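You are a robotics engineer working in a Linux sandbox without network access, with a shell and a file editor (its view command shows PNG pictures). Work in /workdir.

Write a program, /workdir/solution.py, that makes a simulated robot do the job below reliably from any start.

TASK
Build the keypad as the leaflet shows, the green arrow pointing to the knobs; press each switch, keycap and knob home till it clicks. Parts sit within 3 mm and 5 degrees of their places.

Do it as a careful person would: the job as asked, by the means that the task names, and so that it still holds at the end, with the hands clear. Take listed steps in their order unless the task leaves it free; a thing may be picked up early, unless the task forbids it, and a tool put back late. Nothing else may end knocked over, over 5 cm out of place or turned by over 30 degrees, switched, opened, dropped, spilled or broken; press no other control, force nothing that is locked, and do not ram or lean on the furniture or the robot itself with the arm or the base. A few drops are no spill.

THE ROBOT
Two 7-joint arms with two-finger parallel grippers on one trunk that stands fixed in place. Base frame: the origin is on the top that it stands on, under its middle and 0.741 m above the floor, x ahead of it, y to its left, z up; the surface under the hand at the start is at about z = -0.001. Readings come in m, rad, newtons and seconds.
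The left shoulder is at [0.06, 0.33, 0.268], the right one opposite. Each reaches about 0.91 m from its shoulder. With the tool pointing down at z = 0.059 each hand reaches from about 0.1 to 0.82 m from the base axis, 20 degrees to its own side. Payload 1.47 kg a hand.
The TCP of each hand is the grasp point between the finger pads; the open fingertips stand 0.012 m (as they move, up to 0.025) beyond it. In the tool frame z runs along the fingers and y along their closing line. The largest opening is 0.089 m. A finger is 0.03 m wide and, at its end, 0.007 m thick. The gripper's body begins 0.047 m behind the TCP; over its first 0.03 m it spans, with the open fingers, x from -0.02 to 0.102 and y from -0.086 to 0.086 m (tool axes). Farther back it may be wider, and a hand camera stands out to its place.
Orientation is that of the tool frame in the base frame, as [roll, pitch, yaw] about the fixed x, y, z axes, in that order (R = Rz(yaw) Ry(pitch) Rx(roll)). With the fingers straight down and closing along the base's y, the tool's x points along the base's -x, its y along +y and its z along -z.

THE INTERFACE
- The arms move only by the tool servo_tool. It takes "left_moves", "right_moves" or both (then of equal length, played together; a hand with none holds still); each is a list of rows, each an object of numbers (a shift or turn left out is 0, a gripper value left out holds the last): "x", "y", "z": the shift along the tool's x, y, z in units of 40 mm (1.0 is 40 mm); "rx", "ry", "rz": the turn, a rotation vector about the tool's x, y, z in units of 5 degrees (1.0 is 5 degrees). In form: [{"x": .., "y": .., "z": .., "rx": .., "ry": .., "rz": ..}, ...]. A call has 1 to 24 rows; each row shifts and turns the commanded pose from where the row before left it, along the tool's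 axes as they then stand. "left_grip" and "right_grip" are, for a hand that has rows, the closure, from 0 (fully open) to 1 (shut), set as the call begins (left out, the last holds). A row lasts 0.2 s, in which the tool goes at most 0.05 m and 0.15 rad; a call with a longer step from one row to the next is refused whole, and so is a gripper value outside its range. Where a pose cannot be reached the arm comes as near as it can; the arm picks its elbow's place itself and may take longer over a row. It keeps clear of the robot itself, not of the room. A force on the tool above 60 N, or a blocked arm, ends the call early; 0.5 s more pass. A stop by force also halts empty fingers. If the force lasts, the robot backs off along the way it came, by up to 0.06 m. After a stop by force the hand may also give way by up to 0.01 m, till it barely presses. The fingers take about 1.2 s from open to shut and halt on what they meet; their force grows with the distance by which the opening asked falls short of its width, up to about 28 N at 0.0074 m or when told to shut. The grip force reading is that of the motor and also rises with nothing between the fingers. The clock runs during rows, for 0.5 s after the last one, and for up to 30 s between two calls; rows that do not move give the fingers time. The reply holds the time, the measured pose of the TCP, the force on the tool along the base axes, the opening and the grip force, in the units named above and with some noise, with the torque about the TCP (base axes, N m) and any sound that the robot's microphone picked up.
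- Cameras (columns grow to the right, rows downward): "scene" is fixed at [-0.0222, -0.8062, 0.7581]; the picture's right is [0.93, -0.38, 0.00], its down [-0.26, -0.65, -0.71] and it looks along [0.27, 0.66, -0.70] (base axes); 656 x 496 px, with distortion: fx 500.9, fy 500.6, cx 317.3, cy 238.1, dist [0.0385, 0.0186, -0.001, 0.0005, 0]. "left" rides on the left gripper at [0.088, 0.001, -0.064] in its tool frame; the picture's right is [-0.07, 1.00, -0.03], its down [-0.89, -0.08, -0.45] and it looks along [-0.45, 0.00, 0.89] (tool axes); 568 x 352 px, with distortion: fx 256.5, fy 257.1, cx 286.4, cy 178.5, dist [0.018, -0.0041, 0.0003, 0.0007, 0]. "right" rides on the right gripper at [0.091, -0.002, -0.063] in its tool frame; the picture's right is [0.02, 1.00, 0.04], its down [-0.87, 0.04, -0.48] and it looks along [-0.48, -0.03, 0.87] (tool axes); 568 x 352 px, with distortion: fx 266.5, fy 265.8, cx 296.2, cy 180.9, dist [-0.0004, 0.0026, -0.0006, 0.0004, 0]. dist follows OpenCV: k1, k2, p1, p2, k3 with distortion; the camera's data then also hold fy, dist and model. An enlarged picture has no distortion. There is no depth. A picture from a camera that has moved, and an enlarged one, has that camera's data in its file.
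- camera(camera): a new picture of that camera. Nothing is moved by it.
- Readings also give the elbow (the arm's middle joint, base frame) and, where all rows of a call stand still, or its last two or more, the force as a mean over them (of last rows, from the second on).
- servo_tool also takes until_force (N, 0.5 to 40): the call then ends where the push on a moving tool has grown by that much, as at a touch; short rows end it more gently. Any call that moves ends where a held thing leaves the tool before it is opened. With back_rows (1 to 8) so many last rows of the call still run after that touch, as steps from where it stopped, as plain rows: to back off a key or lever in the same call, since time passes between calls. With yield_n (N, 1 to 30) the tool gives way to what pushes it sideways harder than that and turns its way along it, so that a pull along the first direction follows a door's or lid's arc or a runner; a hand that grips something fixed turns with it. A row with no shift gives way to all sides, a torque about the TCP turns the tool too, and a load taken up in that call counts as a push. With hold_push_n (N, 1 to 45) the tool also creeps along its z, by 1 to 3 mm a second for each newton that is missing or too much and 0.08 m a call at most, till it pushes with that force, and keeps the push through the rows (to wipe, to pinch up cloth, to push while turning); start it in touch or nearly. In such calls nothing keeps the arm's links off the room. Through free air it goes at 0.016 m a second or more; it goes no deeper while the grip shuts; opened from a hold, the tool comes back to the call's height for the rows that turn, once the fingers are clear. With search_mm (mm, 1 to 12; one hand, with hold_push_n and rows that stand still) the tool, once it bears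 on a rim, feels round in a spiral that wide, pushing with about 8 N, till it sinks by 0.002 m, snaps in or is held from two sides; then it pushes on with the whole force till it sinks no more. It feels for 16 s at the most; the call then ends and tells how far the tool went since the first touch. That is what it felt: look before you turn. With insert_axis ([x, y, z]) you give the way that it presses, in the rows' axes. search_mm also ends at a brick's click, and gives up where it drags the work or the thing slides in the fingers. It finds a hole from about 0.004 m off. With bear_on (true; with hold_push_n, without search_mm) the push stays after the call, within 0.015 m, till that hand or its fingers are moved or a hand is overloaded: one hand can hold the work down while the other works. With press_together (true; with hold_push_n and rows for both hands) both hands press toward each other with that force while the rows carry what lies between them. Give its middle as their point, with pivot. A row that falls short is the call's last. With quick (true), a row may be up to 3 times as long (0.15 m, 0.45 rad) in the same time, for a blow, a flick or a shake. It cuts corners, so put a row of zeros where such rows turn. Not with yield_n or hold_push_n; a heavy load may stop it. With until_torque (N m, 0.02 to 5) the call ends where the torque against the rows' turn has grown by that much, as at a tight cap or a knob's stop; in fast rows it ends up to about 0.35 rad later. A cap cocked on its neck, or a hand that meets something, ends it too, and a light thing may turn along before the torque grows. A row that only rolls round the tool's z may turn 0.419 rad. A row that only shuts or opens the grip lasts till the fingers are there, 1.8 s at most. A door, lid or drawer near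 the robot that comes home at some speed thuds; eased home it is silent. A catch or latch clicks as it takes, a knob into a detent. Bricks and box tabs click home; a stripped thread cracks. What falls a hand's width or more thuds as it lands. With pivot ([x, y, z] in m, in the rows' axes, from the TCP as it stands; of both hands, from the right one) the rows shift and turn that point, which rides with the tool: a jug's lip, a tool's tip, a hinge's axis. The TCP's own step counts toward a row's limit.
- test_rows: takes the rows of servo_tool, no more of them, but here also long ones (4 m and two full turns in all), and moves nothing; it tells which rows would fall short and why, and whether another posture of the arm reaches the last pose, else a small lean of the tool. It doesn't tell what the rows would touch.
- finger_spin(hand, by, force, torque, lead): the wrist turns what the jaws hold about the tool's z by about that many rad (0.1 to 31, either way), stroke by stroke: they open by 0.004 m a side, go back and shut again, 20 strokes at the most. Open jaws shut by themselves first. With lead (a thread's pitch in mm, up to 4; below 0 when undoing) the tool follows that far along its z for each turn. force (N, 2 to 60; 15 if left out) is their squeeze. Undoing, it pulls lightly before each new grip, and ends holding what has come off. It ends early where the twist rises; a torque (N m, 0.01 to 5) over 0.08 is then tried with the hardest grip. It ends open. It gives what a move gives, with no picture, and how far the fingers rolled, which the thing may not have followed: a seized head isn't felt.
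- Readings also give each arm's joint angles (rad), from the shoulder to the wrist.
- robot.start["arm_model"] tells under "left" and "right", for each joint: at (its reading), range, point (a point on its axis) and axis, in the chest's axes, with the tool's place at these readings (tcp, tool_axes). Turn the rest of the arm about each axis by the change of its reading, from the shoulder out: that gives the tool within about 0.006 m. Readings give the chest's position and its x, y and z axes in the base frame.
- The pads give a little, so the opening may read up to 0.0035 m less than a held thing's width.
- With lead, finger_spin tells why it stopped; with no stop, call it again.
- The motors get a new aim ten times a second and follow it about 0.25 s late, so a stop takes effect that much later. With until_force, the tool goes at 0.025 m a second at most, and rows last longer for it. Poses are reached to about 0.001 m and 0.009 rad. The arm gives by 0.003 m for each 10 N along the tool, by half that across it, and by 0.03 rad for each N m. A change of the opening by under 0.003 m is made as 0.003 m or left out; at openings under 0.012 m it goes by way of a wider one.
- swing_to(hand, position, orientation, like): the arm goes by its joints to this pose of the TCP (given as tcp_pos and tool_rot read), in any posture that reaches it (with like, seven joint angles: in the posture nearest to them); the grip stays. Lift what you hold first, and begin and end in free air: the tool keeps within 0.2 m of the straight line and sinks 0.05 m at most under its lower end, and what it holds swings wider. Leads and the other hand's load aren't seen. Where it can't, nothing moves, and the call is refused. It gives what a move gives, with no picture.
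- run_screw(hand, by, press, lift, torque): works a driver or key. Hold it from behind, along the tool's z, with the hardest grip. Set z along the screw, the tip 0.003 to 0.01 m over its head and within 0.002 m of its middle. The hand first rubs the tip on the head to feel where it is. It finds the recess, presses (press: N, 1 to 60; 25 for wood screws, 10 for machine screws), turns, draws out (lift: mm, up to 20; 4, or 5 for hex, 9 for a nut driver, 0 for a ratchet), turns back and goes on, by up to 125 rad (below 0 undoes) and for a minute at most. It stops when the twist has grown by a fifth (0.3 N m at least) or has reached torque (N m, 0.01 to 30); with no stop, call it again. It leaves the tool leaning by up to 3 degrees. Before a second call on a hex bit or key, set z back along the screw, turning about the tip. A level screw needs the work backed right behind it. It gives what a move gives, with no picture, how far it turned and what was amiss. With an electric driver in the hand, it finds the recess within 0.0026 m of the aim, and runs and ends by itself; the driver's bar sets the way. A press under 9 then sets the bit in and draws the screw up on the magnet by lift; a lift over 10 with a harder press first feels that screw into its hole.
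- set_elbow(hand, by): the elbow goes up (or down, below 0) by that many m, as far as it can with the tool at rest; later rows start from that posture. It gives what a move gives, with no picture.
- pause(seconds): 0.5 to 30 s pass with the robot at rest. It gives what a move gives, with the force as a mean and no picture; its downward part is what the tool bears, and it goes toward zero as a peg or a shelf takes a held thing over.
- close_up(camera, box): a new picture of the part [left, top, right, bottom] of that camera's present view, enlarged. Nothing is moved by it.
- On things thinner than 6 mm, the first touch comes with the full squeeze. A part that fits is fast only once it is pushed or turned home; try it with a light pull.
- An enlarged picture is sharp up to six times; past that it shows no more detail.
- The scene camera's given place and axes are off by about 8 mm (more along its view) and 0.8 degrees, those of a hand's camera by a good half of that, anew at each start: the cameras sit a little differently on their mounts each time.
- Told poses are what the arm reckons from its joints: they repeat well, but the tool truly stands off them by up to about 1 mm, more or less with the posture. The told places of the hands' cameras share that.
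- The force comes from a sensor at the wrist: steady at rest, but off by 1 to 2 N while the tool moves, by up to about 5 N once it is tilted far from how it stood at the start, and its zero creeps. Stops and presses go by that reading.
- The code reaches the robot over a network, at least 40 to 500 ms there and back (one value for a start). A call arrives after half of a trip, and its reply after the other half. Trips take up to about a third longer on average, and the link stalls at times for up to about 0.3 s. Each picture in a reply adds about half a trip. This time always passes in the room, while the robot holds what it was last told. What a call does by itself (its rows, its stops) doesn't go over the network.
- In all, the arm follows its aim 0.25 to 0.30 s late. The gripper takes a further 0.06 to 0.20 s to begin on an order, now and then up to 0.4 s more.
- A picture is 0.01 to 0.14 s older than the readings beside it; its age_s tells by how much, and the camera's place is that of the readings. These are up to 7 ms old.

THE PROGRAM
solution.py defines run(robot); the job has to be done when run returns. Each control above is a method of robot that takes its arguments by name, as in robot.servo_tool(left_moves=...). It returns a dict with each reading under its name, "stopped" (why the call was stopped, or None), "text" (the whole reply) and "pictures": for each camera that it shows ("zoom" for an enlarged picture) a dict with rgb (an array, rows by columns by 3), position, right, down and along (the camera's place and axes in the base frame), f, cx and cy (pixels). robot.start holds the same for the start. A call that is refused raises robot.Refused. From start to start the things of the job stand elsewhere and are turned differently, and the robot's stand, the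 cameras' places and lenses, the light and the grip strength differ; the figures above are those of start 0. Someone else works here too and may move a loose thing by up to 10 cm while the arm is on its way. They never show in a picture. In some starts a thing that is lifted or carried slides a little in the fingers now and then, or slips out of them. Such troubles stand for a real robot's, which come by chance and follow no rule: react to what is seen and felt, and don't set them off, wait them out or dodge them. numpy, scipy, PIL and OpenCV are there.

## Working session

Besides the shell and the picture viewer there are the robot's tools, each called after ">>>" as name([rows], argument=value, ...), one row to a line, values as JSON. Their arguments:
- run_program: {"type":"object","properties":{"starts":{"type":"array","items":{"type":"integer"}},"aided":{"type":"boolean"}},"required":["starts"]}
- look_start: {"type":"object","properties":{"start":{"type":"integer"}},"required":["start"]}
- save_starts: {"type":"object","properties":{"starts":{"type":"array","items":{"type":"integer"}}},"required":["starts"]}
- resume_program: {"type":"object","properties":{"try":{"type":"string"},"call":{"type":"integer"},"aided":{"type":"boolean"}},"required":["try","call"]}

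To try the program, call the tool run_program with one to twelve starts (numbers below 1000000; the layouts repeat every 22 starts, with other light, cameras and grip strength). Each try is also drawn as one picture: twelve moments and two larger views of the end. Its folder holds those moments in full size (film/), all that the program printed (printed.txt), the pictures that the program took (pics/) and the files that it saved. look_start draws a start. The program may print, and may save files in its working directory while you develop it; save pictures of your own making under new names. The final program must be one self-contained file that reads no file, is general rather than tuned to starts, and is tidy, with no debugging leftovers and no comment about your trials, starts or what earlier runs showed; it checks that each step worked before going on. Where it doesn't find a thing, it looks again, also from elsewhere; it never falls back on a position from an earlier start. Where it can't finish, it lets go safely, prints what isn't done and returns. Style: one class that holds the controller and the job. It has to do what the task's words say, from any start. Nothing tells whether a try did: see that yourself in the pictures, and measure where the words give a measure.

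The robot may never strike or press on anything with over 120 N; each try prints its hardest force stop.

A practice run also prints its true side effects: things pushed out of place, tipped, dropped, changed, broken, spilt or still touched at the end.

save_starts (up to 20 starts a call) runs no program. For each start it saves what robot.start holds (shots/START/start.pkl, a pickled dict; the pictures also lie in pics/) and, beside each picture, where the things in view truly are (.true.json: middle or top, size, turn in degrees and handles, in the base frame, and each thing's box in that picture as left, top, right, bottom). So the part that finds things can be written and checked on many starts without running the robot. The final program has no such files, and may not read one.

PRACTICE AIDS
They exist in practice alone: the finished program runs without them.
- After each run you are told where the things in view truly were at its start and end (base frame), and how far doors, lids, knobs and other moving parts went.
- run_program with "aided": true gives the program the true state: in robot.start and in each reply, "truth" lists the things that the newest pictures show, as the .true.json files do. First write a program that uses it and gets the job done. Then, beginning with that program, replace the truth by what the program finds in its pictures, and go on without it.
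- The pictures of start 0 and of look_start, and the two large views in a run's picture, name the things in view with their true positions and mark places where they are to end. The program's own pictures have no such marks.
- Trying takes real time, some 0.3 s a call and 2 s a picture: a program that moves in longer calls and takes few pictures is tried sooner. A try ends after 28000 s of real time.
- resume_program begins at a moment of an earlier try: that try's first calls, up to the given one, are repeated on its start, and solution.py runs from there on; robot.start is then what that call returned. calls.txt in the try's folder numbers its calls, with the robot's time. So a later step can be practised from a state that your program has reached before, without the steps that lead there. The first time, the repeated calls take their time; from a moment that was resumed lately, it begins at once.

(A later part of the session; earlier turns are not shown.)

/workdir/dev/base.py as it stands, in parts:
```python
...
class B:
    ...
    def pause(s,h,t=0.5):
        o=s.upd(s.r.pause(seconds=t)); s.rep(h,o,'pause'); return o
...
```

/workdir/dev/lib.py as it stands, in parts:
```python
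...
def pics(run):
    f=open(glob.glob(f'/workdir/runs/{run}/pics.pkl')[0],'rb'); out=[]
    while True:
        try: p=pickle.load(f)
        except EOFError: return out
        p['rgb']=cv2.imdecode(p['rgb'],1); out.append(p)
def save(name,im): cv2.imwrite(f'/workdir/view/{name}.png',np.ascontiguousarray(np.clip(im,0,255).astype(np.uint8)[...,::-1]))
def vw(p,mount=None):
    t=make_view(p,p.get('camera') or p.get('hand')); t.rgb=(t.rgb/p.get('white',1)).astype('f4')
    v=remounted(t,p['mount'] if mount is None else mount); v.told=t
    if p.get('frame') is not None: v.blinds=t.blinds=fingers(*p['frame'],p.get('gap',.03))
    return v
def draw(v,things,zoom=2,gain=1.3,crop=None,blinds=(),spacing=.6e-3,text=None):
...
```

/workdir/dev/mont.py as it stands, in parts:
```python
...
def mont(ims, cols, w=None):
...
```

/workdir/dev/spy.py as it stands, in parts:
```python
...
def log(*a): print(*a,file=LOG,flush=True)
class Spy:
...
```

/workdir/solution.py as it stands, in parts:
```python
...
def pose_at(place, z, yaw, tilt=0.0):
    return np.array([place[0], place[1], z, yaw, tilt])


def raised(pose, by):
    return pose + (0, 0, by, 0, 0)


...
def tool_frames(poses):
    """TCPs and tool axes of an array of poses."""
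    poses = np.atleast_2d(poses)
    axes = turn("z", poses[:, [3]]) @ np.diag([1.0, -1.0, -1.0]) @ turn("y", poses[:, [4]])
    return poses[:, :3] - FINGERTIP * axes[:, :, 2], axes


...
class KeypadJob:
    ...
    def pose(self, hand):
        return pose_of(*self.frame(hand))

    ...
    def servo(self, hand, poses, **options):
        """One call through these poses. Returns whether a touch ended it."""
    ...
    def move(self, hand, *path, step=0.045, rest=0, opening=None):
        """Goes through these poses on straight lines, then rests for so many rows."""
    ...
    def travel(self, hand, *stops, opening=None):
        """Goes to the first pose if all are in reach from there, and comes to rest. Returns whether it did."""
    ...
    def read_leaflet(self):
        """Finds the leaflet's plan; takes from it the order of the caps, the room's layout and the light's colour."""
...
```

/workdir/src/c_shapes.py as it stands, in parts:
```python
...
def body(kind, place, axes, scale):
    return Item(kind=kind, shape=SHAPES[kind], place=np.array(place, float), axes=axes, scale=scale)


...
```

```bash
cd /workdir && cat > dev/lg.sh <<'EOF'
#!/bin/bash
# usage: lg.sh run from_regex to_regex
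sed -n "/$2/,/$3/p" runs/$1/log.txt | cut -d'|' -f1 | sed -e 's#<module>/##; s#run/##g; s#, # #g; s# mv # #' | cut -c1-${4:-150}
EOF
chmod +x dev/lg.sh; dev/lg.sh 010_start13 "STEP 0 black" "STEP 3 yellow" | grep -v " pic "
```

```text
STEP 0 black 2 (0 0)
433 travel r t 619.4 [303.2 -369.0 67.2 -101.5 0.3] F [-0.1 -0.6 -0.2] gap 0.024 
  # find_part black [304.82 -368.51 -5.53] yaw 78.3 like 0.92
435 pick/feel r t 623.8 [303.5 -369.2 -1.3 -102.0 0.3] F [-0.1 -0.3 -0.3] gap 0.024 
436 pick/lower r t 625.2 [304.6 -368.4 -3.8 -101.7 0.1] F [-0.1 0.0 0.6] gap 0.024 
437 pick/set_opening r t 627.2 [304.6 -368.4 -3.7 -101.7 0.1] F [0.4 -0.5 0.2] gap 0.0168 
439 pick/rise r t 630.1 [303.5 -368.8 66.7 -101.7 0.1] F [0.1 -0.5 -0.3] gap 0.0168 
HELD black [-0.25 0.18 26.78] yaw -179.5 0.0168
441 travel/make_room l t 633.1 [387.6 134.6 98.2 -29.7 0.6] F [0.6 -0.3 -1.7] gap 0.0 
443 travel r t 636.5 [349.0 -191.5 66.4 -55.9 -0.2] F [0.0 -0.4 -1.1] gap 0.0168 
  # fit_case plate [342.54 -145.94 17.8] yaw 124.4 like 0.60 seen 8
  # fit_case plate [346.72 -148.03 17.8] yaw -57.9 like 0.37 seen 9
  # fit_case plate [342.53 -145.94 17.8] yaw 124.4 like 0.60 seen 8
  # fit_case plate [374.88 -188.39 17.8] yaw -54.7 like 0.35 seen 9
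  # fit_case plate [369.83 -185.12 17.8] yaw 125.3 like 0.35 seen 9
445 feel r t 640.3 [349.1 -192.0 36.4 -55.9 -0.2] F [0.4 -0.6 0.0] gap 0.0168 
446 lower r t 641.5 [349.0 -191.8 34.9 -55.9 -0.2] F [0.1 -0.5 -0.1] gap 0.0168 
447 lower r t 642.7 [350.5 -191.5 33.9 -55.9 0.2] F [-0.1 -0.4 -0.5] gap 0.0168 
448 lower r t 644.0 [350.1 -191.5 32.8 -55.9 0.2] F [0.0 -0.1 -0.1] gap 0.0168 
449 run r t 645.4 [350.1 -191.5 32.8 -55.9 0.2] F [-0.1 -0.3 -0.1] gap 0.0168 
INHAND [ 0.28 -0.19 -0.41] [0.3 0.7 0. ] like 0.49 0.70
  # fit_case plate [342.33 -145.49 17.5] yaw 124.4 like 0.57 seen 7
GOAL [ 349.87 -191.62   22.56]
452 lower r t 648.1 [349.9 -191.4 32.6 -55.5 -0.0] F [0.5 -0.3 0.6] gap 0.0168 
453 lower r t 649.3 [349.8 -191.7 31.2 -55.6 -0.0] F [0.2 -0.5 0.1] gap 0.0168 
454 lower r t 650.5 [349.7 -191.6 30.0 -55.6 -0.0] F [-0.1 -0.5 -0.4] gap 0.0168 
455 lower r t 651.7 [349.7 -192.0 29.0 -55.6 -0.0] F [-0.2 -0.1 -0.3] gap 0.0168 
456 lower r t 652.9 [349.5 -191.7 27.9 -56.1 -0.0] F [0.0 -0.6 0.1] gap 0.0168 
457 lower r t 654.1 [349.9 -191.6 27.5 -55.6 0.1] F [-0.7 -0.9 2.1] gap 0.0168 
458 lower r t 655.5 [349.9 -191.6 27.5 -55.6 0.1] F [-0.8 -0.8 3.1] gap 0.0168 
459 lower r t 656.6 [349.9 -191.5 27.5 -56.1 0.1] F [-2.0 -1.8 5.9] gap 0.0168 
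460 lower r t 657.9 [350.0 -191.5 27.5 -56.1 0.1] F [-3.1 -2.0 8.6] gap 0.0168 
461 lower r t 659.1 [350.2 -191.3 27.6 -55.7 -0.2] F [-4.1 -2.6 11.9] gap 0.0168 
462 lower r t 660.3 [350.2 -191.4 27.6 -55.7 -0.2] F [-2.8 -1.9 13.0] gap 0.0168 
463 lower r t 661.4 [350.3 -191.4 27.6 -55.7 -0.2] F [-3.9 -2.4 15.8] gap 0.0168 
464 lower r t 662.6 [350.4 -191.4 27.5 -55.7 0.3] F [-5.2 -2.6 18.3] gap 0.0168 
465 lower r t 663.8 [350.4 -191.4 27.5 -55.7 0.2] F [-6.2 -1.2 20.4] gap 0.0168 
466 lower r t 665.0 [350.5 -191.4 27.6 -55.7 -0.3] F [-5.4 -2.5 22.5] gap 0.0168 
467 lower r t 666.1 [350.5 -191.4 27.5 -55.8 0.2] F [-4.3 -3.1 24.1] gap 0.0168 
468 lower r t 667.4 [350.5 -191.3 27.5 -55.8 0.1] F [-5.4 -3.9 27.2] gap 0.0168 
469 lower r t 668.6 [350.6 -191.3 27.5 -55.8 0.0] F [-6.4 -2.1 29.3] gap 0.0168 
470 lower r t 669.8 [350.7 -191.3 27.5 -55.8 0.1] F [-5.6 -3.2 31.2] gap 0.0168 
RESULT click 0 foot over plate 8.33
471 run r t 671.1 [349.8 -191.8 27.7 -55.7 -0.1] F [0.3 0.1 0.9] gap 0.0168 
472 set_opening r t 672.7 [350.1 -192.3 27.7 -55.8 0.1] F [-0.3 -0.6 0.1] gap 0.0244 
473 rise r t 674.5 [349.3 -192.8 66.6 -55.8 0.1] F [-0.4 -0.7 -0.4] gap 0.0244 
  # fit_case plate [342.5 -145.56 17.8] yaw 124.4 like 0.65 seen 9
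  # fit_case plate [342.53 -145.52 17.8] yaw 124.4 like 0.64 seen 9
  # find_part black [352.13 -188.33 20.58] yaw 22.5 like 0.47
SEEN [-4.33 -4.1  -0.02]
STEP 1 green 2 (0 0)
479 travel r t 681.5 [219.0 -503.2 67.0 -33.3 0.0] F [0.7 -0.6 -0.2] gap 0.0244 
  # find_part green [219.71 -503.83 -5.53] yaw 57.0 like 0.96
481 pick/feel r t 686.1 [217.9 -504.9 -1.0 -33.3 -0.1] F [0.2 -0.1 -0.1] gap 0.0244 
482 pick/lower r t 687.4 [219.8 -503.5 -3.6 -32.8 -0.1] F [-0.2 -0.3 -0.5] gap 0.0244 
483 pick/set_opening r t 689.3 [219.7 -503.6 -3.6 -32.8 0.0] F [-0.1 -0.4 -0.1] gap 0.0168 
485 pick/rise r t 692.1 [218.7 -504.1 66.5 -32.8 0.0] F [-0.2 -0.5 -0.3] gap 0.0168 
HELD green [-0.19 0.16 27.0] yaw -89.7 0.0168
487 travel r t 696.0 [336.6 -174.9 65.3 -55.6 -0.0] F [-0.1 -0.9 -0.8] gap 0.0168 
  # fit_case plate [342.45 -145.38 17.8] yaw 124.4 like 0.63 seen 9
489 feel r t 699.0 [336.8 -175.4 36.4 -55.7 0.0] F [-0.2 -0.2 -0.1] gap 0.0168 
490 lower r t 700.3 [337.9 -174.6 35.0 -55.7 0.0] F [-0.3 -0.2 -0.3] gap 0.0168 
491 lower r t 701.5 [336.9 -174.1 33.9 -55.6 0.0] F [-0.2 -0.8 -0.2] gap 0.0168 
492 run r t 703.0 [337.1 -174.1 34.1 -55.7 0.0] F [-0.2 -0.4 -0.1] gap 0.0168 
INHAND [ 0.44 -0.29 -0.31] [0.3 0.8 0. ] like 0.83 0.99
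  # fit_case plate [342.43 -145.39 17.8] yaw 124.4 like 0.57 seen 8
GOAL [ 337.68 -174.26   23.08]
495 lower r t 705.7 [338.2 -174.3 32.9 -55.7 0.0] F [0.1 -0.4 -0.2] gap 0.0168 
496 lower r t 706.9 [336.7 -174.2 31.8 -55.7 0.0] F [-0.1 0.2 -0.4] gap 0.0168 
497 lower r t 708.1 [338.3 -174.4 30.9 -55.7 0.0] F [-0.1 0.1 -0.1] gap 0.0168 
498 lower r t 709.4 [338.3 -174.4 29.8 -55.7 0.0] F [-0.2 -0.1 -0.2] gap 0.0168 
499 lower r t 710.6 [337.0 -174.1 28.8 -55.6 0.0] F [-0.2 -0.7 -0.5] gap 0.0168 
500 lower r t 711.8 [337.8 -174.4 27.6 -55.7 -0.1] F [-0.8 -0.2 -0.3] gap 0.0168 
501 lower r t 713.0 [337.8 -174.6 26.5 -55.7 0.0] F [-0.5 -0.1 -0.2] gap 0.0168 
502 lower r t 714.1 [337.9 -174.3 25.8 -55.7 0.0] F [-0.7 0.2 0.7] gap 0.0168 
503 lower r t 715.5 [337.5 -174.1 25.7 -55.7 0.0] F [0.0 -1.0 2.9] gap 0.0168 
504 lower r t 716.8 [337.8 -174.0 25.6 -55.7 0.0] F [-1.6 -1.4 5.8] gap 0.0168 
505 lower r t 718.0 [337.7 -173.9 25.6 -55.7 0.0] F [-3.0 -2.2 8.7] gap 0.0168 
506 lower r t 719.2 [337.9 -174.0 25.5 -55.1 -0.1] F [-3.2 -0.8 10.6] gap 0.0168 
507 lower r t 720.5 [337.5 -174.3 24.6 -55.6 -0.1] F [-2.0 -1.4 10.7] gap 0.0168 heard: snap 
RESULT click 1 foot over plate 4.64
508 run r t 721.7 [337.6 -174.3 24.6 -55.6 -0.1] F [2.6 0.8 1.7] gap 0.0168 
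509 set_opening r t 723.3 [336.1 -175.0 23.4 -55.6 -0.1] F [0.0 -0.5 0.1] gap 0.0244 
510 rise r t 725.4 [335.3 -175.4 65.7 -55.6 -0.1] F [-0.6 -0.1 -0.1] gap 0.0244 
  # fit_case plate [342.8 -146.11 17.8] yaw 124.7 like 0.63 seen 10
  # find_part green [336.8 -172.92 20.58] yaw 33.7 like 0.88
SEEN [-2.34 -0.17  0.  ]
STEP 2 white 2 (0.6 0)
514 travel/make_room r t 729.2 [348.8 -253.2 163.7 -55.0 -0.2] F [-0.3 -0.5 0.1] gap 0.0244 
515 test travel/route/in_reach left hand would fall short: row 3 4 (row 3: the arm would meet the other arm; short by 0.003 m and 0.0 rad; no clear po
516 test travel/route/in_reach left hand would fall short: row 3 4 (row 3: the arm would meet the robot's body; short by 0.004 m and 0.0 rad; no clear
517 test travel/route/in_reach left hand would fall short: row 3 4 (row 3: the arm would meet the other arm; short by 0.011 m and 0.0 rad; no clear po
519 travel l t 735.4 [116.1 -209.7 73.9 46.1 0.0] F [0.3 0.0 -1.9] gap 0.024 left hand out of reach approached as far as the arm can: row 11 (row 11: 
SETBACK the left hand was short of its aim
520 rise l t 737.0 [115.9 -210.3 67.0 45.9 -0.5] F [0.4 -0.4 -2.2] gap 0.024 
STEP 3 yellow 2 (0 1)
```

```bash
cd /workdir && dev/lg.sh 010_start13 "STEP 5 switch" "STEP 0 black" | grep -v " pic " | sed -n '8,200p' | awk '/lower/{n++; if(n%2==0 && !/snap/) next} {print}' | cut -c1-110;  dev/lg.sh 010_start13 "STEP 3 yellow" "STEP 8" | grep -E "STEP|GOAL|fit_case.*yaw 12|snap"
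```

```text
304 travel l t 446.9 [364.6 -142.0 63.5 -55.5 0.4] F [0.3 0.2 -1.4] gap 0.0128 
  # fit_case plate [342.68 -142.73 17.5] yaw 124.8 like 0.70 seen 8
306 feel l t 450.1 [365.4 -142.3 30.6 -55.5 0.4] F [0.1 0.4 -1.2] gap 0.0128 
307 run l t 451.6 [365.3 -142.4 30.8 -55.5 0.4] F [0.2 0.5 -1.3] gap 0.0128 
INHAND [ 1.34 -0.66 -1.22] [0.4 0.5 0. ] like 0.52 0.89
  # fit_case plate [342.69 -142.53 17.5] yaw 124.7 like 0.63 seen 8
GOAL [ 368.06 -139.95   19.64]
310 lower l t 454.2 [368.0 -140.2 29.6 -55.5 0.0] F [0.2 0.3 -1.3] gap 0.0128 
312 lower l t 456.6 [367.7 -140.3 27.4 -55.0 0.1] F [0.3 0.1 -1.5] gap 0.0128 
314 lower l t 459.2 [367.8 -140.1 25.4 -55.0 -0.3] F [0.1 0.5 -1.0] gap 0.0128 
316 lower l t 461.6 [368.2 -140.8 24.6 -55.3 -0.1] F [0.0 0.2 -0.1] gap 0.0128 
318 lower l t 464.1 [368.3 -140.5 24.5 -55.3 0.1] F [-0.5 -0.3 4.0] gap 0.0128 
320 lower l t 466.6 [368.3 -140.6 24.5 -55.0 0.2] F [-0.8 -0.7 6.8] gap 0.0128 
322 lower l t 469.0 [368.3 -140.5 24.5 -55.6 0.1] F [-0.4 -1.9 8.7] gap 0.0128 
324 lower l t 471.4 [368.4 -140.5 24.5 -55.3 0.1] F [-1.1 -1.5 10.9] gap 0.0128 
326 lower l t 473.8 [368.2 -140.2 24.4 -55.3 0.3] F [-0.7 -2.6 13.3] gap 0.0128 
328 lower l t 476.2 [368.2 -140.2 24.4 -54.9 0.2] F [-2.3 -1.0 17.0] gap 0.0128 
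330 lower l t 478.7 [368.3 -140.3 24.4 -55.2 0.1] F [-1.9 -2.3 19.7] gap 0.0128 
332 lower l t 481.1 [368.4 -140.2 24.4 -55.2 0.1] F [-3.5 -1.2 23.6] gap 0.0128 
334 lower l t 483.5 [368.3 -140.2 24.4 -55.2 -0.0] F [-5.2 0.7 28.3] gap 0.0128 
RESULT click 0 foot over plate -1.57
336 run l t 486.0 [367.0 -141.0 24.2 -55.5 0.6] F [1.5 1.4 3.6] gap 0.0128 
337 set_opening l t 488.0 [366.8 -140.9 24.2 -55.6 0.5] F [0.5 -0.2 -1.7] gap 0.02 
338 rise l t 490.1 [363.4 -143.0 63.8 -55.9 0.8] F [0.1 0.3 -1.3] gap 0.02 
  # fit_case plate [342.55 -142.64 17.5] yaw 124.6 like 0.63 seen 8
341 set_opening l t 494.1 [363.5 -142.8 63.6 -55.8 0.7] F [0.2 0.3 -1.6] gap 0.0 
342 feel l t 496.5 [362.9 -139.1 30.5 -55.3 0.3] F [0.2 -0.1 -1.2] gap 0.0 
343 lower l t 497.9 [365.0 -138.7 30.6 -55.3 0.2] F [-0.4 -0.8 1.1] gap 0.0 
345 lower l t 500.4 [365.1 -138.5 30.2 -55.4 0.3] F [-0.8 -2.5 4.1] gap 0.0 
347 lower l t 502.8 [366.6 -138.1 30.8 -55.1 0.0] F [-1.0 -3.8 7.7] gap 0.0 
349 lower l t 505.4 [366.1 -138.3 30.4 -55.4 0.4] F [-1.8 -4.8 9.8] gap 0.0 
351 lower l t 507.8 [364.1 -139.0 29.3 -55.5 0.0] F [-2.4 -6.8 11.1] gap 0.0 
353 lower l t 510.3 [368.5 -137.2 31.1 -55.0 0.2] F [-0.6 -8.1 16.3] gap 0.0 
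355 lower l t 512.6 [364.8 -139.3 29.2 -55.1 0.1] F [-3.8 -10.8 17.1] gap 0.0 
356 lower l t 514.3 [369.5 -131.9 26.1 -54.7 -0.4] F [0.3 -0.1 -1.7] gap 0.0 heard: snap 
RESULT2 click 1 top over plate 9.28
357 rise l t 516.4 [368.5 -138.1 74.2 -54.8 0.2] F [0.6 0.3 -1.3] gap 0.0 
  # fit_case plate [341.09 -142.79 17.5] yaw 124.2 like 0.63 seen 8
  # find_part switch [364.1 -136.55 11.29] yaw 34.2 like 0.88
SEEN [-1.11 -0.3  -0.  ]
STEP 6 switch 5.5 (0 0)
361 travel l t 521.4 [184.5 -194.4 73.8 -37.6 0.7] F [0.4 0.0 -1.3] gap 0.024 
  # find_part switch [185.24 -188.48 -5.53] yaw 52.1 like 0.93
363 pick/feel l t 525.8 [184.4 -194.8 9.0 -38.1 0.7] F [0.3 -0.3 -1.2] gap 0.024 
364 pick/lower l t 527.0 [185.4 -190.7 6.1 -38.0 0.3] F [0.7 -0.2 -1.1] gap 0.024 
366 pick/lower l t 529.7 [185.4 -189.6 2.0 -37.5 0.1] F [0.5 -0.1 -1.1] gap 0.024 
368 pick/set_opening l t 533.0 [185.1 -188.2 -0.5 -38.0 -0.3] F [0.6 -0.1 -1.7] gap 0.0144 
370 pick/rise l t 536.1 [184.3 -194.6 73.4 -37.9 0.4] F [0.4 -0.2 -1.5] gap 0.0144 
HELD switch [0.6 -0.33 29.03] yaw -90.1 0.0144
372 travel l t 539.1 [349.6 -123.1 72.9 -55.6 0.5] F [0.4 0.0 -1.5] gap 0.0144 
  # fit_case plate [340.61 -143.05 17.5] yaw 124.1 like 0.59 seen 9
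  # fit_case plate [340.56 -143.03 17.5] yaw 124.2 like 0.61 seen 9
  # fit_case plate [344.09 -146.44 17.5] yaw -56.2 like 0.30 seen 9
  # fit_case plate [358.02 -166.35 17.5] yaw -56.2 like 0.38 seen 9
  # fit_case plate [354.14 -162.94 17.5] yaw 124.1 like 0.50 seen 9
374 feel l t 543.3 [349.9 -123.8 36.3 -55.5 0.5] F [0.4 -0.1 -1.5] gap 0.0144 
375 lower l t 544.5 [349.5 -118.9 34.2 -56.1 0.4] F [0.5 -0.1 -1.3] gap 0.0144 
377 lower l t 546.9 [349.8 -117.4 31.4 -55.6 -0.2] F [0.6 -0.3 -1.4] gap 0.0144 
379 lower l t 549.2 [349.9 -117.1 29.2 -56.1 0.5] F [0.3 0.0 -1.7] gap 0.0144 
381 run l t 552.0 [350.5 -117.1 26.9 -56.1 -0.2] F [0.6 0.0 -1.4] gap 0.0144 
INHAND [ 0.33 -0.05  0.41] [ 0.7  1.6 -0. ] like 0.60 0.86
  # fit_case plate [340.67 -142.89 17.5] yaw 124.6 like 0.58 seen 9
GOAL [ 350.32 -117.39   15.82]
384 lower l t 554.6 [350.4 -117.1 26.9 -55.6 -0.2] F [1.0 -0.2 -1.7] gap 0.0144 
386 lower l t 557.0 [350.4 -117.3 24.0 -55.6 -0.3] F [0.2 0.0 -1.6] gap 0.0144 
388 lower l t 559.4 [350.4 -117.6 22.0 -56.1 0.5] F [0.5 -0.3 -1.6] gap 0.0144 
390 lower l t 561.8 [350.2 -117.1 20.5 -55.6 -0.3] F [-0.3 1.0 0.3] gap 0.0144 
392 lower l t 564.2 [349.9 -117.1 18.7 -55.7 -0.1] F [-1.0 3.0 -0.1] gap 0.0144 
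394 lower l t 566.5 [350.0 -117.3 18.4 -55.7 -0.1] F [-3.1 5.0 4.9] gap 0.0144 
396 lower l t 568.8 [351.5 -118.4 18.2 -55.8 0.1] F [-0.9 1.0 5.4] gap 0.0144 
RESULT click 0 foot over plate -4.14
398 run l t 571.2 [350.7 -125.2 24.5 -55.9 0.9] F [0.3 -0.6 -1.0] gap 0.0144 
399 set_opening l t 572.8 [351.0 -124.9 24.6 -55.8 0.9] F [1.0 -0.1 -0.8] gap 0.0216 
400 rise l t 574.8 [350.5 -130.9 72.7 -55.7 1.8] F [0.8 -0.1 -1.4] gap 0.0216 
  # fit_case plate [342.08 -146.05 17.5] yaw 124.1 like 0.52 seen 8
  # fit_case plate [342.08 -146.05 17.5] yaw 124.1 like 0.52 seen 8
  # fit_case plate [345.5 -149.52 17.5] yaw -55.9 like 0.31 seen 9
  # fit_case plate [360.06 -169.07 17.5] yaw -55.1 like 0.40 seen 9
  # fit_case plate [355.61 -165.75 17.5] yaw 123.7 like 0.47 seen 9
403 set_opening l t 579.1 [350.5 -130.9 72.6 -55.7 1.8] F [0.7 -0.2 -1.3] gap 0.0 
404 feel l t 581.5 [351.1 -124.2 39.1 -55.7 0.7] F [0.3 -0.1 -1.6] gap 0.0 
405 lower l t 582.9 [349.9 -118.6 37.8 -55.7 0.4] F [0.8 -0.2 -1.6] gap 0.0 
407 lower l t 585.3 [349.9 -117.8 35.9 -55.7 0.0] F [0.7 -0.1 -1.4] gap 0.0 
409 lower l t 587.7 [351.2 -117.8 34.0 -55.7 0.0] F [0.6 -0.3 -1.3] gap 0.0 
411 lower l t 590.2 [350.9 -117.7 32.0 -55.7 0.0] F [0.3 0.6 0.2] gap 0.0 
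413 lower l t 592.6 [351.0 -117.7 31.8 -55.7 0.0] F [0.2 0.3 1.2] gap 0.0 
415 lower l t 595.0 [351.1 -117.7 31.6 -55.7 0.0] F [-1.5 2.4 5.6] gap 0.0 
417 lower l t 597.4 [351.1 -117.8 31.5 -56.1 -0.1] F [-1.2 2.6 9.0] gap 0.0 
419 lower l t 599.9 [351.0 -117.8 31.5 -55.5 -0.0] F [-3.0 4.6 13.3] gap 0.0 
421 lower l t 602.3 [351.1 -117.9 31.4 -55.9 0.1] F [-4.6 4.3 17.0] gap 0.0 
423 lower l t 604.8 [351.3 -117.9 31.4 -55.9 0.3] F [-4.7 5.2 20.6] gap 0.0 
425 lower l t 607.3 [351.3 -117.9 31.3 -55.7 -0.0] F [-4.7 5.6 23.9] gap 0.0 
427 lower l t 609.7 [351.2 -117.9 31.3 -55.7 -0.0] F [-6.1 7.3 28.1] gap 0.0 
RESULT2 click 0 top over plate 14.78
429 rise l t 613.0 [350.2 -123.4 72.7 -55.6 0.6] F [0.5 0.0 -1.4] gap 0.0 
  # fit_case plate [342.57 -145.73 17.5] yaw 124.1 like 0.51 seen 8
  # fit_case plate [342.55 -145.7 17.5] yaw 124.2 like 0.53 seen 8
  # fit_case plate [346.07 -149.13 17.5] yaw -54.7 like 0.35 seen 9
  # fit_case plate [359.85 -169.34 17.5] yaw -55.7 like 0.37 seen 9
  # fit_case plate [355.95 -165.41 17.5] yaw 124.1 like 0.44 seen 9
SEEN [ 3.15 -0.58  0.03]
STEP 0 black 2 (0 0)
STEP 3 yellow 2 (0 1)
  # fit_case plate [342.63 -146.99 17.5] yaw 124.4 like 0.53 seen 10
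  # fit_case plate [356.36 -166.5 17.5] yaw 124.9 like 0.40 seen 10
  # fit_case plate [333.71 -126.27 17.5] yaw 120.5 like 0.33 seen 8
  # fit_case plate [342.99 -147.03 17.8] yaw 124.6 like 0.62 seen 7
GOAL [ 392.4  -180.67   21.49]
  # fit_case plate [342.83 -146.98 17.5] yaw 124.4 like 0.59 seen 10
  # fit_case plate [356.49 -166.42 17.5] yaw 124.9 like 0.42 seen 11
  # fit_case plate [329.63 -127.52 17.5] yaw 124.3 like 0.39 seen 8
  # fit_case plate [342.79 -147.0 17.5] yaw 124.4 like 0.59 seen 10
  # fit_case plate [356.45 -166.4 17.5] yaw 124.9 like 0.42 seen 11
  # fit_case plate [329.53 -127.44 17.5] yaw 124.3 like 0.41 seen 8
STEP 4 purple 2 (1.4 0)
  # fit_case plate [343.19 -146.28 17.8] yaw 124.7 like 0.60 seen 11
  # fit_case plate [343.2 -146.28 17.8] yaw 124.7 like 0.60 seen 11
  # fit_case plate [305.23 -91.58 17.8] yaw 124.9 like 0.33 seen 9
  # fit_case plate [343.25 -146.47 17.8] yaw 124.7 like 0.55 seen 10
GOAL [ 379.16 -159.62   22.95]
  # fit_case plate [343.38 -146.04 17.8] yaw 124.8 like 0.58 seen 12
  # fit_case plate [343.38 -146.04 17.8] yaw 124.8 like 0.58 seen 12
  # fit_case plate [321.55 -114.21 17.8] yaw 124.5 like 0.37 seen 10
  # fit_case plate [343.33 -146.02 17.8] yaw 124.9 like 0.58 seen 12
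  # fit_case plate [343.33 -146.02 17.8] yaw 124.9 like 0.58 seen 12
STEP 5 blue 2 (0 2)
  # fit_case plate [343.37 -145.9 17.8] yaw 124.6 like 0.54 seen 11
  # fit_case plate [343.37 -145.89 17.8] yaw 124.6 like 0.55 seen 11
  # fit_case plate [343.45 -146.02 17.8] yaw 124.7 like 0.56 seen 11
GOAL [ 365.6  -143.49   23.6 ]
  # fit_case plate [343.53 -146.24 17.8] yaw 124.5 like 0.51 seen 12
  # fit_case plate [343.53 -146.24 17.8] yaw 124.5 like 0.52 seen 12
  # fit_case plate [326.82 -121.99 17.8] yaw 124.5 like 0.37 seen 12
  # fit_case plate [343.46 -146.24 17.8] yaw 124.5 like 0.54 seen 12
  # fit_case plate [343.46 -146.24 17.8] yaw 124.5 like 0.53 seen 12
  # fit_case plate [326.72 -122.05 17.8] yaw 124.6 like 0.38 seen 12
STEP 6 red 2 (-2.5 0)
  # fit_case plate [343.51 -146.02 17.8] yaw 124.5 like 0.48 seen 11
  # fit_case plate [343.51 -146.02 17.8] yaw 124.5 like 0.48 seen 11
  # fit_case plate [358.97 -168.49 17.8] yaw 124.5 like 0.45 seen 9
  # fit_case plate [343.5 -145.9 17.8] yaw 124.5 like 0.53 seen 13
GOAL [ 353.3  -122.01   22.96]
  # fit_case plate [343.5 -146.13 17.8] yaw 124.5 like 0.50 seen 12
  # fit_case plate [343.5 -146.13 17.8] yaw 124.5 like 0.50 seen 12
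  # fit_case plate [370.71 -185.77 17.8] yaw 124.5 like 0.42 seen 7
  # fit_case plate [343.46 -146.15 17.8] yaw 124.5 like 0.50 seen 12
  # fit_case plate [343.46 -146.15 17.8] yaw 124.5 like 0.51 seen 12
  # fit_case plate [369.94 -184.72 17.8] yaw 124.4 like 0.39 seen 9
STEP 7 knob 4 (0 0)
  # fit_case plate [342.63 -145.5 17.8] yaw 124.6 like 0.58 seen 11
  # fit_case plate [342.6 -145.47 17.8] yaw 124.6 like 0.59 seen 11
  # fit_case plate [342.35 -145.32 17.8] yaw 124.5 like 0.54 seen 11
GOAL [ 296.84 -115.11   25.33]
741 lower r t 1045.2 [296.9 -113.7 23.1 -54.9 -0.2] F [1.1 8.2 11.9] gap 0.0204 heard: snap 
  # fit_case plate [343.4 -146.39 17.8] yaw 124.3 like 0.55 seen 11
  # fit_case plate [343.43 -146.42 17.8] yaw 124.3 like 0.55 seen 11
STEP 8 knob 4 (1.2 0)
```

```bash
cd /workdir && python3 -W ignore - <<'EOF'
exec(open('dev/lib.py').read())
P=pics('010_start13'); ims=[]
for p in P:
    if 385<p['n']<513 and p['who'].endswith('run'):
        v=vw(p); c=body('plate',*p['case'],p['scale']); ims.append(draw(v,None,zoom=1,text=str(p['n'])))
print(len(ims)); save('a',mont(ims[:16],4,390))
EOF
```

```text
Traceback (most recent call last):
  File "<stdin>", line 1, in <module>
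  File "<string>", line 3, in <module>
  File "/workdir/src/g_job.py", line 4
    def spot_case(self, view, span=8 * MM):
IndentationError: unexpected indent
```

View /workdir/view/a.png

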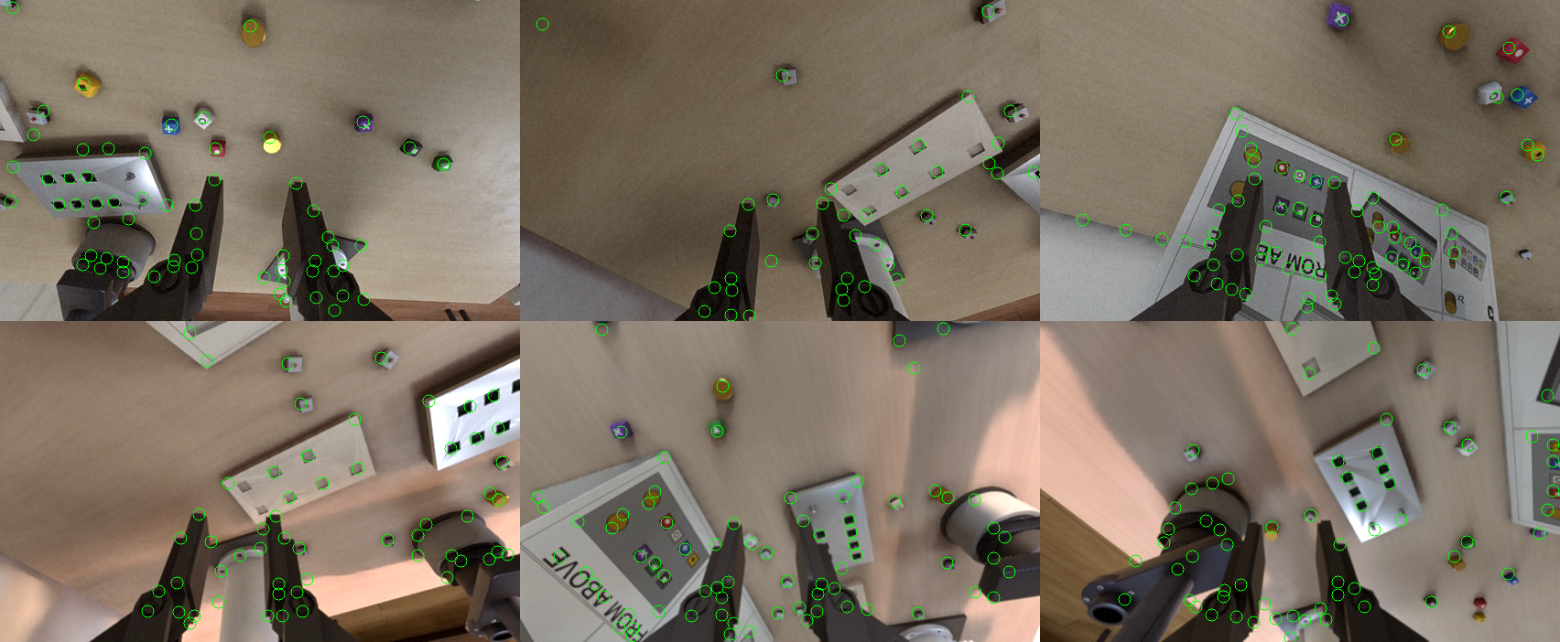

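```bash
cd /workdir && rm -f view/a.png view/b.png; sed -i "s#^for _f in sorted.*#exec(compile(''.join(open(_f).read() for _f in sorted(glob.glob('/workdir/src/*.py'))),'/workdir/solution.py','exec'))#" dev/lib.py; grep -E "^(49[0-9]|50[0-3]|45[2-7]) mv" runs/010_start13/log.txt | sed 's/ mv .* t [0-9.]* / /; s/F.*| q//'; grep -E "^ *(355|356|357)\b" runs/010_start13/calls.txt | cut -c1-300
```

```text
452 [349.9, -191.4, 32.6, -55.5, -0.0]  [0.827, -0.148, -0.403, 2.77, -0.12, 0.513, 1.501]
453 [349.8, -191.7, 31.2, -55.6, -0.0]  [0.827, -0.143, -0.403, 2.77, -0.119, 0.511, 1.503]
454 [349.7, -191.6, 30.0, -55.6, -0.0]  [0.829, -0.14, -0.403, 2.77, -0.117, 0.506, 1.501]
455 [349.7, -192.0, 29.0, -55.6, -0.0]  [0.829, -0.136, -0.405, 2.772, -0.113, 0.503, 1.499]
456 [349.5, -191.7, 27.9, -56.1, -0.0]  [0.829, -0.131, -0.403, 2.772, -0.112, 0.497, 1.506]
457 [349.9, -191.6, 27.5, -55.6, 0.1]  [0.829, -0.129, -0.403, 2.772, -0.11, 0.496, 1.496]
490 [337.9, -174.6, 35.0, -55.7, 0.0]  [0.855, -0.164, -0.367, 2.775, -0.117, 0.529, 1.566]
491 [336.9, -174.1, 33.9, -55.6, 0.0]  [0.855, -0.162, -0.365, 2.779, -0.115, 0.524, 1.567]
492 [337.1, -174.1, 34.1, -55.7, 0.0]  [0.855, -0.162, -0.365, 2.779, -0.115, 0.524, 1.567]
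495 [338.2, -174.3, 32.9, -55.7, 0.0]  [0.855, -0.155, -0.367, 2.775, -0.112, 0.52, 1.562]
496 [336.7, -174.2, 31.8, -55.7, 0.0]  [0.857, -0.154, -0.365, 2.78, -0.112, 0.515, 1.564]
497 [338.3, -174.4, 30.9, -55.7, 0.0]  [0.857, -0.148, -0.367, 2.777, -0.108, 0.511, 1.56]
498 [338.3, -174.4, 29.8, -55.7, 0.0]  [0.857, -0.145, -0.367, 2.779, -0.106, 0.506, 1.559]
499 [337.0, -174.1, 28.8, -55.6, 0.0]  [0.857, -0.143, -0.365, 2.782, -0.106, 0.501, 1.56]
500 [337.8, -174.4, 27.6, -55.7, -0.1]  [0.859, -0.136, -0.368, 2.779, -0.101, 0.497, 1.555]
501 [337.8, -174.6, 26.5, -55.7, 0.0]  [0.859, -0.133, -0.368, 2.78, -0.099, 0.494, 1.553]
502 [337.9, -174.3, 25.8, -55.7, 0.0]  [0.859, -0.129, -0.368, 2.78, -0.098, 0.49, 1.552]
503 [337.5, -174.1, 25.7, -55.7, 0.0]  [0.859, -0.131, -0.367, 2.782, -0.099, 0.487, 1.555]
355 512.6 s servo_tool
356 514.3 s servo_tool
357 516.4 s servo_tool
```

```bash
cd /workdir && cat > dev/stick.py <<'EOF'
def run(robot):
    r=Spy(robot); j=r.job=KeypadJob(r); h='right'
    g=pose_at((.34,-.17),.08,np.radians(-56)); j.move(h,g,rest=2)
    U=np.array([1e-3,1e-3,1e-3,np.pi/180,np.pi/180])
    def err(t): return ((j.pose(h)-t)/U)
    def fm(e): return '(%.1f %.1f %.1f|%.1f %.1f)'%tuple(e)
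    for ax,st in((0,.2),(1,.2),(3,.1)):
        o=[]
        for k in [1,2,3,4,5,6,5,4,3,2,1,0]:
            t=g+np.eye(5)[ax]*U*st*k; j.servo(h,[t]); o.append('%.1f:%.1f'%(st*k,err(g)[ax]))
        log('EXP steps',ax,*o)
    o=[]
    for k in range(4): j.servo(h,[g]); o.append(fm(err(g)))
    j.readings.update(r.pause(seconds=2.)); log('EXP still',*o,fm(err(g)))
    for name,d in(('up',(0,0,5,0,0)),('diag',(3,3,5,1,0))):
        o=[]; a=g.copy()
        for k in range(9):
            j.servo(h,[a+U*d,a+U*d,a+U*d*.4,a+U*d*.1,a]); o.append(fm(err(g)))
            if k>=3: a-=err(g)*U
        log('EXP',name,*o)
    o=[]; a=g.copy()
    for k in range(8): a=raised(a,-.002); j.servo(h,[a]); o.append(fm(err(a)))
    log('EXP down',*o)
    o=[]
    for k in range(6): j.servo(h,[raised(a,-.0005*i) for i in range(1,5)]); a=raised(a,-.002); o.append(fm(err(a)))
    log('EXP down slow',*o)
    o=[]
    for k in range(6): j.servo(h,[raised(a,-.002)]*4); a=raised(a,-.002); o.append(fm(err(a)))
    log('EXP down rest',*o)
    g=pose_at((.2,-.09),.08,np.radians(-56)); j.move(h,raised(a,.04),g); g=raised(g,-.07); j.move(h,g,step=.01); log('EXP before',fm(err(g)))
    for depth in(.003,.006,.009,.012):
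        t=raised(g,-.0155-depth); j.move(h,t,step=.002); e=fm(err(t)),j.readings['right_force']; j.servo(h,[t]); e2=fm(err(t)),j.readings['right_force']; j.move(h,g,step=.005); log('EXP push',depth,*e,*e2,'after',fm(err(g)))
EOF
cat src/*.py dev/spy.py dev/stick.py > solution.py
```

```text
(no output)
```

>>> run_program(starts=[13], aided=true)

```text
start 13: the program crashed; ended at 3 s after 1 calls; force stops 0; side effects: none; picture: runs/011_start13/film.png
truly, at the start (base frame, m): keypad case middle [0.34, -0.14, 0.013], turned 125.0 degrees; key switch middle [0.489, 0.116, 0.003], turned -111.0 degrees; black keycap middle [0.304, -0.369, 0.002], turned 78.0 degrees; key switch middle [0.495, 0.221, 0.003], turned -116.0 degrees; green keycap middle [0.22, -0.504, 0.002], turned 57.0 degrees; key switch middle [0.163, 0.006, 0.003], turned 36.0 degrees; white keycap middle [0.112, -0.21, 0.002], turned 47.0 degrees; key switch middle [0.186, -0.188, 0.003], turned 52.0 degrees; yellow keycap middle [0.263, -0.269, 0.002], turned 95.0 degrees; key switch middle [0.409, 0.264, 0.003], turned 73.0 degrees; purple keycap middle [0.432, -0.447, 0.002], turned -77.0 degrees; key switch middle [0.447, 0.08, 0.003], turned 52.0 degrees; blue keycap middle [0.365, -0.284, 0.002], turned 94.0 degrees; key switch middle [0.186, 0.059, 0.003], turned 174.0 degrees; red keycap middle [0.367, -0.324, 0.002], turned 151.0 degrees; brass knob middle [0.297, -0.288, 0.003], turned -91.0 degrees
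truly, at the end (base frame, m): keypad case middle [0.34, -0.14, 0.013], turned 125.0 degrees; key switch middle [0.489, 0.116, 0.003], turned -111.0 degrees; black keycap middle [0.304, -0.369, 0.002], turned 78.0 degrees; key switch middle [0.495, 0.221, 0.003], turned -116.0 degrees; green keycap middle [0.22, -0.504, 0.002], turned 57.0 degrees; key switch middle [0.163, 0.006, 0.003], turned 36.0 degrees; white keycap middle [0.112, -0.21, 0.002], turned 47.0 degrees; key switch middle [0.186, -0.188, 0.003], turned 52.0 degrees; yellow keycap middle [0.263, -0.269, 0.002], turned 95.0 degrees; key switch middle [0.409, 0.264, 0.003], turned 73.0 degrees; purple keycap middle [0.432, -0.447, 0.002], turned -77.0 degrees; key switch middle [0.447, 0.08, 0.003], turned 52.0 degrees; blue keycap middle [0.365, -0.284, 0.002], turned 94.0 degrees; key switch middle [0.186, 0.059, 0.003], turned 174.0 degrees; red keycap middle [0.367, -0.324, 0.002], turned 151.0 degrees; brass knob middle [0.297, -0.288, 0.003], turned -91.0 degrees
Traceback (most recent call last):
  File "solution.py", line 1142, in run
    g=pose_at((.34,-.17),.08,np.radians(-56)); j.move(h,g,rest=2)
                                               ~~~~~~^^^^^^^^^^^^
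  File "solution.py", line 781, in move
    self.servo(hand, part, **options)
    ~~~~~~~~~~^^^^^^^^^^^^^^^^^^^^^^^
  File "solution.py", line 771, in servo
    raise Setback(f"the {hand} hand was {stopped or 'short of its aim'}")
<run_path>.Setback: the right hand was short of its aim
```

```bash
cd /workdir; grep EXP runs/011_start13/log.txt
```

```text
(no output)
```

```bash
cd /workdir && cut -c1-330 runs/011_start13/log.txt; sed -i 's/g=pose_at((.34,-.17),.08,np.radians(-56)); j.move(h,g,rest=2)/j.read_leaflet(); g=pose_at((.34,-.17),.08,np.radians(-56)); assert j.travel(h,g)/' dev/stick.py; cat src/*.py dev/spy.py dev/stick.py > solution.py
```

```text
1 mv <module>/run r t 2.8 [379.0, -246.3, 155.3, -103.9, 0.0] F [0.1, -0.4, -0.2] gap 0.0888 right hand out of reach, approached as far as the arm can: row 10 (row 10: joint 2, 7 at its end (1 is at the shoulder); short by 0.003 m and 0.035 rad) | q [2.19, -2.023, -0.864, 2.428, -1.344, 2.363, -3.065]
```

>>> run_program(starts=[13], aided=true)

```text
start 13: the program ran to its end; ended at 163 s after 99 calls; force stops 0; side effects: none; picture: runs/012_start13/film.png
truly, at the start (base frame, m): keypad case middle [0.34, -0.14, 0.013], turned 125.0 degrees; key switch middle [0.489, 0.116, 0.003], turned -111.0 degrees; black keycap middle [0.304, -0.369, 0.002], turned 78.0 degrees; key switch middle [0.495, 0.221, 0.003], turned -116.0 degrees; green keycap middle [0.22, -0.504, 0.002], turned 57.0 degrees; key switch middle [0.163, 0.006, 0.003], turned 36.0 degrees; white keycap middle [0.112, -0.21, 0.002], turned 47.0 degrees; key switch middle [0.186, -0.188, 0.003], turned 52.0 degrees; yellow keycap middle [0.263, -0.269, 0.002], turned 95.0 degrees; key switch middle [0.409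, 0.264, 0.003], turned 73.0 degrees; purple keycap middle [0.432, -0.447, 0.002], turned -77.0 degrees; key switch middle [0.447, 0.08, 0.003], turned 52.0 degrees; blue keycap middle [0.365, -0.284, 0.002], turned 94.0 degrees; key switch middle [0.186, 0.059, 0.003], turned 174.0 degrees; red keycap middle [0.367, -0.324, 0.002], turned 151.0 degrees; brass knob middle [0.297, -0.288, 0.003], turned -91.0 degrees
truly, at the end (base frame, m): keypad case middle [0.34, -0.14, 0.013], turned 125.0 degrees; key switch middle [0.489, 0.116, 0.003], turned -111.0 degrees; black keycap middle [0.304, -0.369, 0.002], turned 78.0 degrees; key switch middle [0.495, 0.221, 0.003], turned -116.0 degrees; green keycap middle [0.22, -0.504, 0.002], turned 57.0 degrees; key switch middle [0.163, 0.006, 0.003], turned 36.0 degrees; white keycap middle [0.112, -0.21, 0.002], turned 47.0 degrees; key switch middle [0.186, -0.188, 0.003], turned 52.0 degrees; yellow keycap middle [0.263, -0.269, 0.002], turned 95.0 degrees; key switch middle [0.409, 0.264, 0.003], turned 73.0 degrees; purple keycap middle [0.432, -0.447, 0.002], turned -77.0 degrees; key switch middle [0.447, 0.08, 0.003], turned 52.0 degrees; blue keycap middle [0.365, -0.284, 0.002], turned 94.0 degrees; key switch middle [0.186, 0.059, 0.003], turned 174.0 degrees; red keycap middle [0.367, -0.324, 0.002], turned 151.0 degrees; brass knob middle [0.297, -0.288, 0.003], turned -91.0 degrees
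```

```bash
cd /workdir; grep EXP runs/012_start13/log.txt
```

```text
EXP steps 0 0.2:-0.4 0.4:0.5 0.6:0.4 0.8:0.4 1.0:0.5 1.2:1.7 1.0:1.7 0.8:0.6 0.6:0.7 0.4:0.6 0.2:0.4 0.0:0.4
EXP steps 1 0.2:-0.0 0.4:1.4 0.6:1.3 0.8:1.3 1.0:1.3 1.2:1.3 1.0:1.3 0.8:1.3 0.6:1.3 0.4:1.3 0.2:1.3 0.0:0.2
EXP steps 3 0.1:-0.1 0.2:-0.1 0.3:-0.1 0.4:0.4 0.5:0.4 0.6:0.4 0.5:0.4 0.4:0.4 0.3:0.4 0.2:0.4 0.1:-0.1 0.0:-0.1
EXP still (0.2 0.2 0.3|-0.1 -0.3) (0.2 0.2 0.3|-0.1 -0.3) (0.2 0.2 0.3|-0.1 -0.3) (0.2 0.2 0.3|-0.1 -0.3) (0.2 0.2 0.3|-0.1 -0.3)
EXP up (0.0 0.7 0.5|-0.1 -0.3) (0.0 0.7 0.1|-0.1 -0.3) (0.0 0.6 0.2|-0.1 -0.3) (0.0 0.6 0.7|-0.1 -0.3) (0.4 -0.4 -0.4|-0.1 0.4) (-0.3 0.1 0.1|-0.1 -0.3) (-0.2 0.2 0.2|0.4 0.4) (0.4 -0.1 -0.2|-0.1 -0.3) (-0.5 -0.2 0.4|-0.1 0.1)
EXP diag (-0.2 0.4 0.6|-0.1 0.1) (0.0 0.3 0.4|0.2 0.1) (-0.3 0.3 0.2|-0.0 0.1) (-0.1 0.3 0.4|-0.0 0.1) (0.2 0.0 0.1|-0.2 0.1) (-0.2 0.1 0.2|0.3 -0.3) (0.2 -0.0 0.0|-0.2 0.1) (0.0 0.3 0.1|0.4 -0.2) (0.0 0.4 -0.3|-0.1 0.5)
EXP down (-0.0 0.7 0.5|-0.1 -0.2) (-0.0 0.5 0.5|-0.1 -0.2) (-0.1 0.6 0.6|-0.1 -0.2) (-0.1 0.6 0.7|-0.1 -0.2) (-0.1 0.5 0.4|-0.1 -0.2) (-0.1 0.7 0.4|-0.1 -0.2) (-0.0 0.7 0.1|-0.1 -0.2) (0.1 0.7 0.3|-0.1 -0.2)
EXP down slow (0.1 1.0 0.0|-0.1 -0.2) (0.1 0.6 0.0|-0.1 -0.2) (0.1 0.9 0.0|-0.1 -0.2) (0.4 0.8 0.0|-0.1 -0.2) (0.2 0.9 0.7|-0.1 -0.2) (0.2 0.9 0.9|-0.1 -0.2)
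EXP down rest (0.2 0.8 0.7|-0.1 -0.2) (0.4 0.8 0.7|-0.1 -0.2) (0.2 0.8 0.5|-0.1 -0.2) (0.6 0.8 0.7|-0.1 -0.2) (0.6 1.0 0.3|-0.1 -0.2) (0.4 0.9 0.4|-0.1 -0.2)
EXP before (-0.3 0.7 -0.2|-0.1 0.1)
EXP push 0.003 (0.1 1.3 -0.6|-0.2 -0.0) [0.1, -0.3, -0.1] (0.1 1.4 -0.4|-0.2 -0.0) [0.0, -0.2, 0.0] after (-0.4 1.3 -0.4|-0.2 -0.0)
EXP push 0.006 (-0.1 1.3 -1.5|-0.2 -0.0) [-0.2, -0.4, 0.2] (-0.1 1.4 -1.4|-0.2 -0.0) [0.0, -0.4, 0.0] after (-0.8 1.1 -1.5|-0.2 -0.0)
EXP push 0.009 (0.0 1.5 -1.6|-0.2 -0.0) [0.2, 0.0, -0.5] (0.1 1.4 -1.5|-0.2 -0.0) [0.1, -0.1, -0.2] after (0.0 1.2 -1.2|-0.2 -0.0)
EXP push 0.012 (0.2 1.6 0.7|-0.2 0.0) [-1.3, -3.0, 8.6] (0.2 1.6 0.7|-0.2 0.0) [-1.4, -3.3, 8.6] after (-0.1 1.3 -1.6|-0.2 -0.0)
```

```bash
cd /workdir && cat > dev/stick.py <<'EOF'
def run(robot):
    r=Spy(robot); j=r.job=KeypadJob(r); h='right'
    j.read_leaflet(); g=pose_at((.34,-.17),.08,np.radians(-56)); assert j.travel(h,g)
    U=np.array([1e-3,1e-3,1e-3,np.pi/180,np.pi/180])
    def err(t): return ((j.pose(h)-t)/U)
    def fm(e): return '(%.1f %.1f %.1f|%.1f %.1f)'%tuple(e)
    for ax in(0,1,2):
        o=[]
        for k in range(1,11):
            t=g+np.eye(5)[ax]*U*2.3*k; j.servo(h,[t]); o.append(fm(err(t)))
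        log('EXP steps',ax,*o); j.servo(h,[g])
    for d in((2,2,2,1,1),(-2,-2,2,-1,-1)):
        o=[]
        for k in range(8):
            a=g+U*(.2,.2,.2,.1,.1)*k; j.servo(h,[a+U*d,a+U*d,a]); o.append(fm(err(g)))
        log('EXP diag',*o)
    o=[]
    for k in range(8):
        a=g+U*(.2,.2,.2,.1,.1)*k; (tcp,),(ax,)=tool_frames(a)
        j.readings.update(r.swing_to(hand=h,position=tcp.tolist(),orientation=Rotation.from_matrix(ax).as_euler('xyz').tolist(),like=j.readings[h+'_joint angles'])); o.append(fm(err(g))); j.aim[h]=tcp,ax
    log('EXP swing',*o)
    for opt in({},{'until_force':10.},{'yield_n':10.},{'quick':True}):
        o=[]; j.servo(h,[g])
        for k in range(1,9):
            a=g+U*(.25,0,0,0,0)*k; j.servo(h,[a],**opt); o.append(fm(err(g)))
        log('EXP small',opt,*o)
EOF
cat src/*.py dev/spy.py dev/stick.py > solution.py
```

```text
(no output)
```

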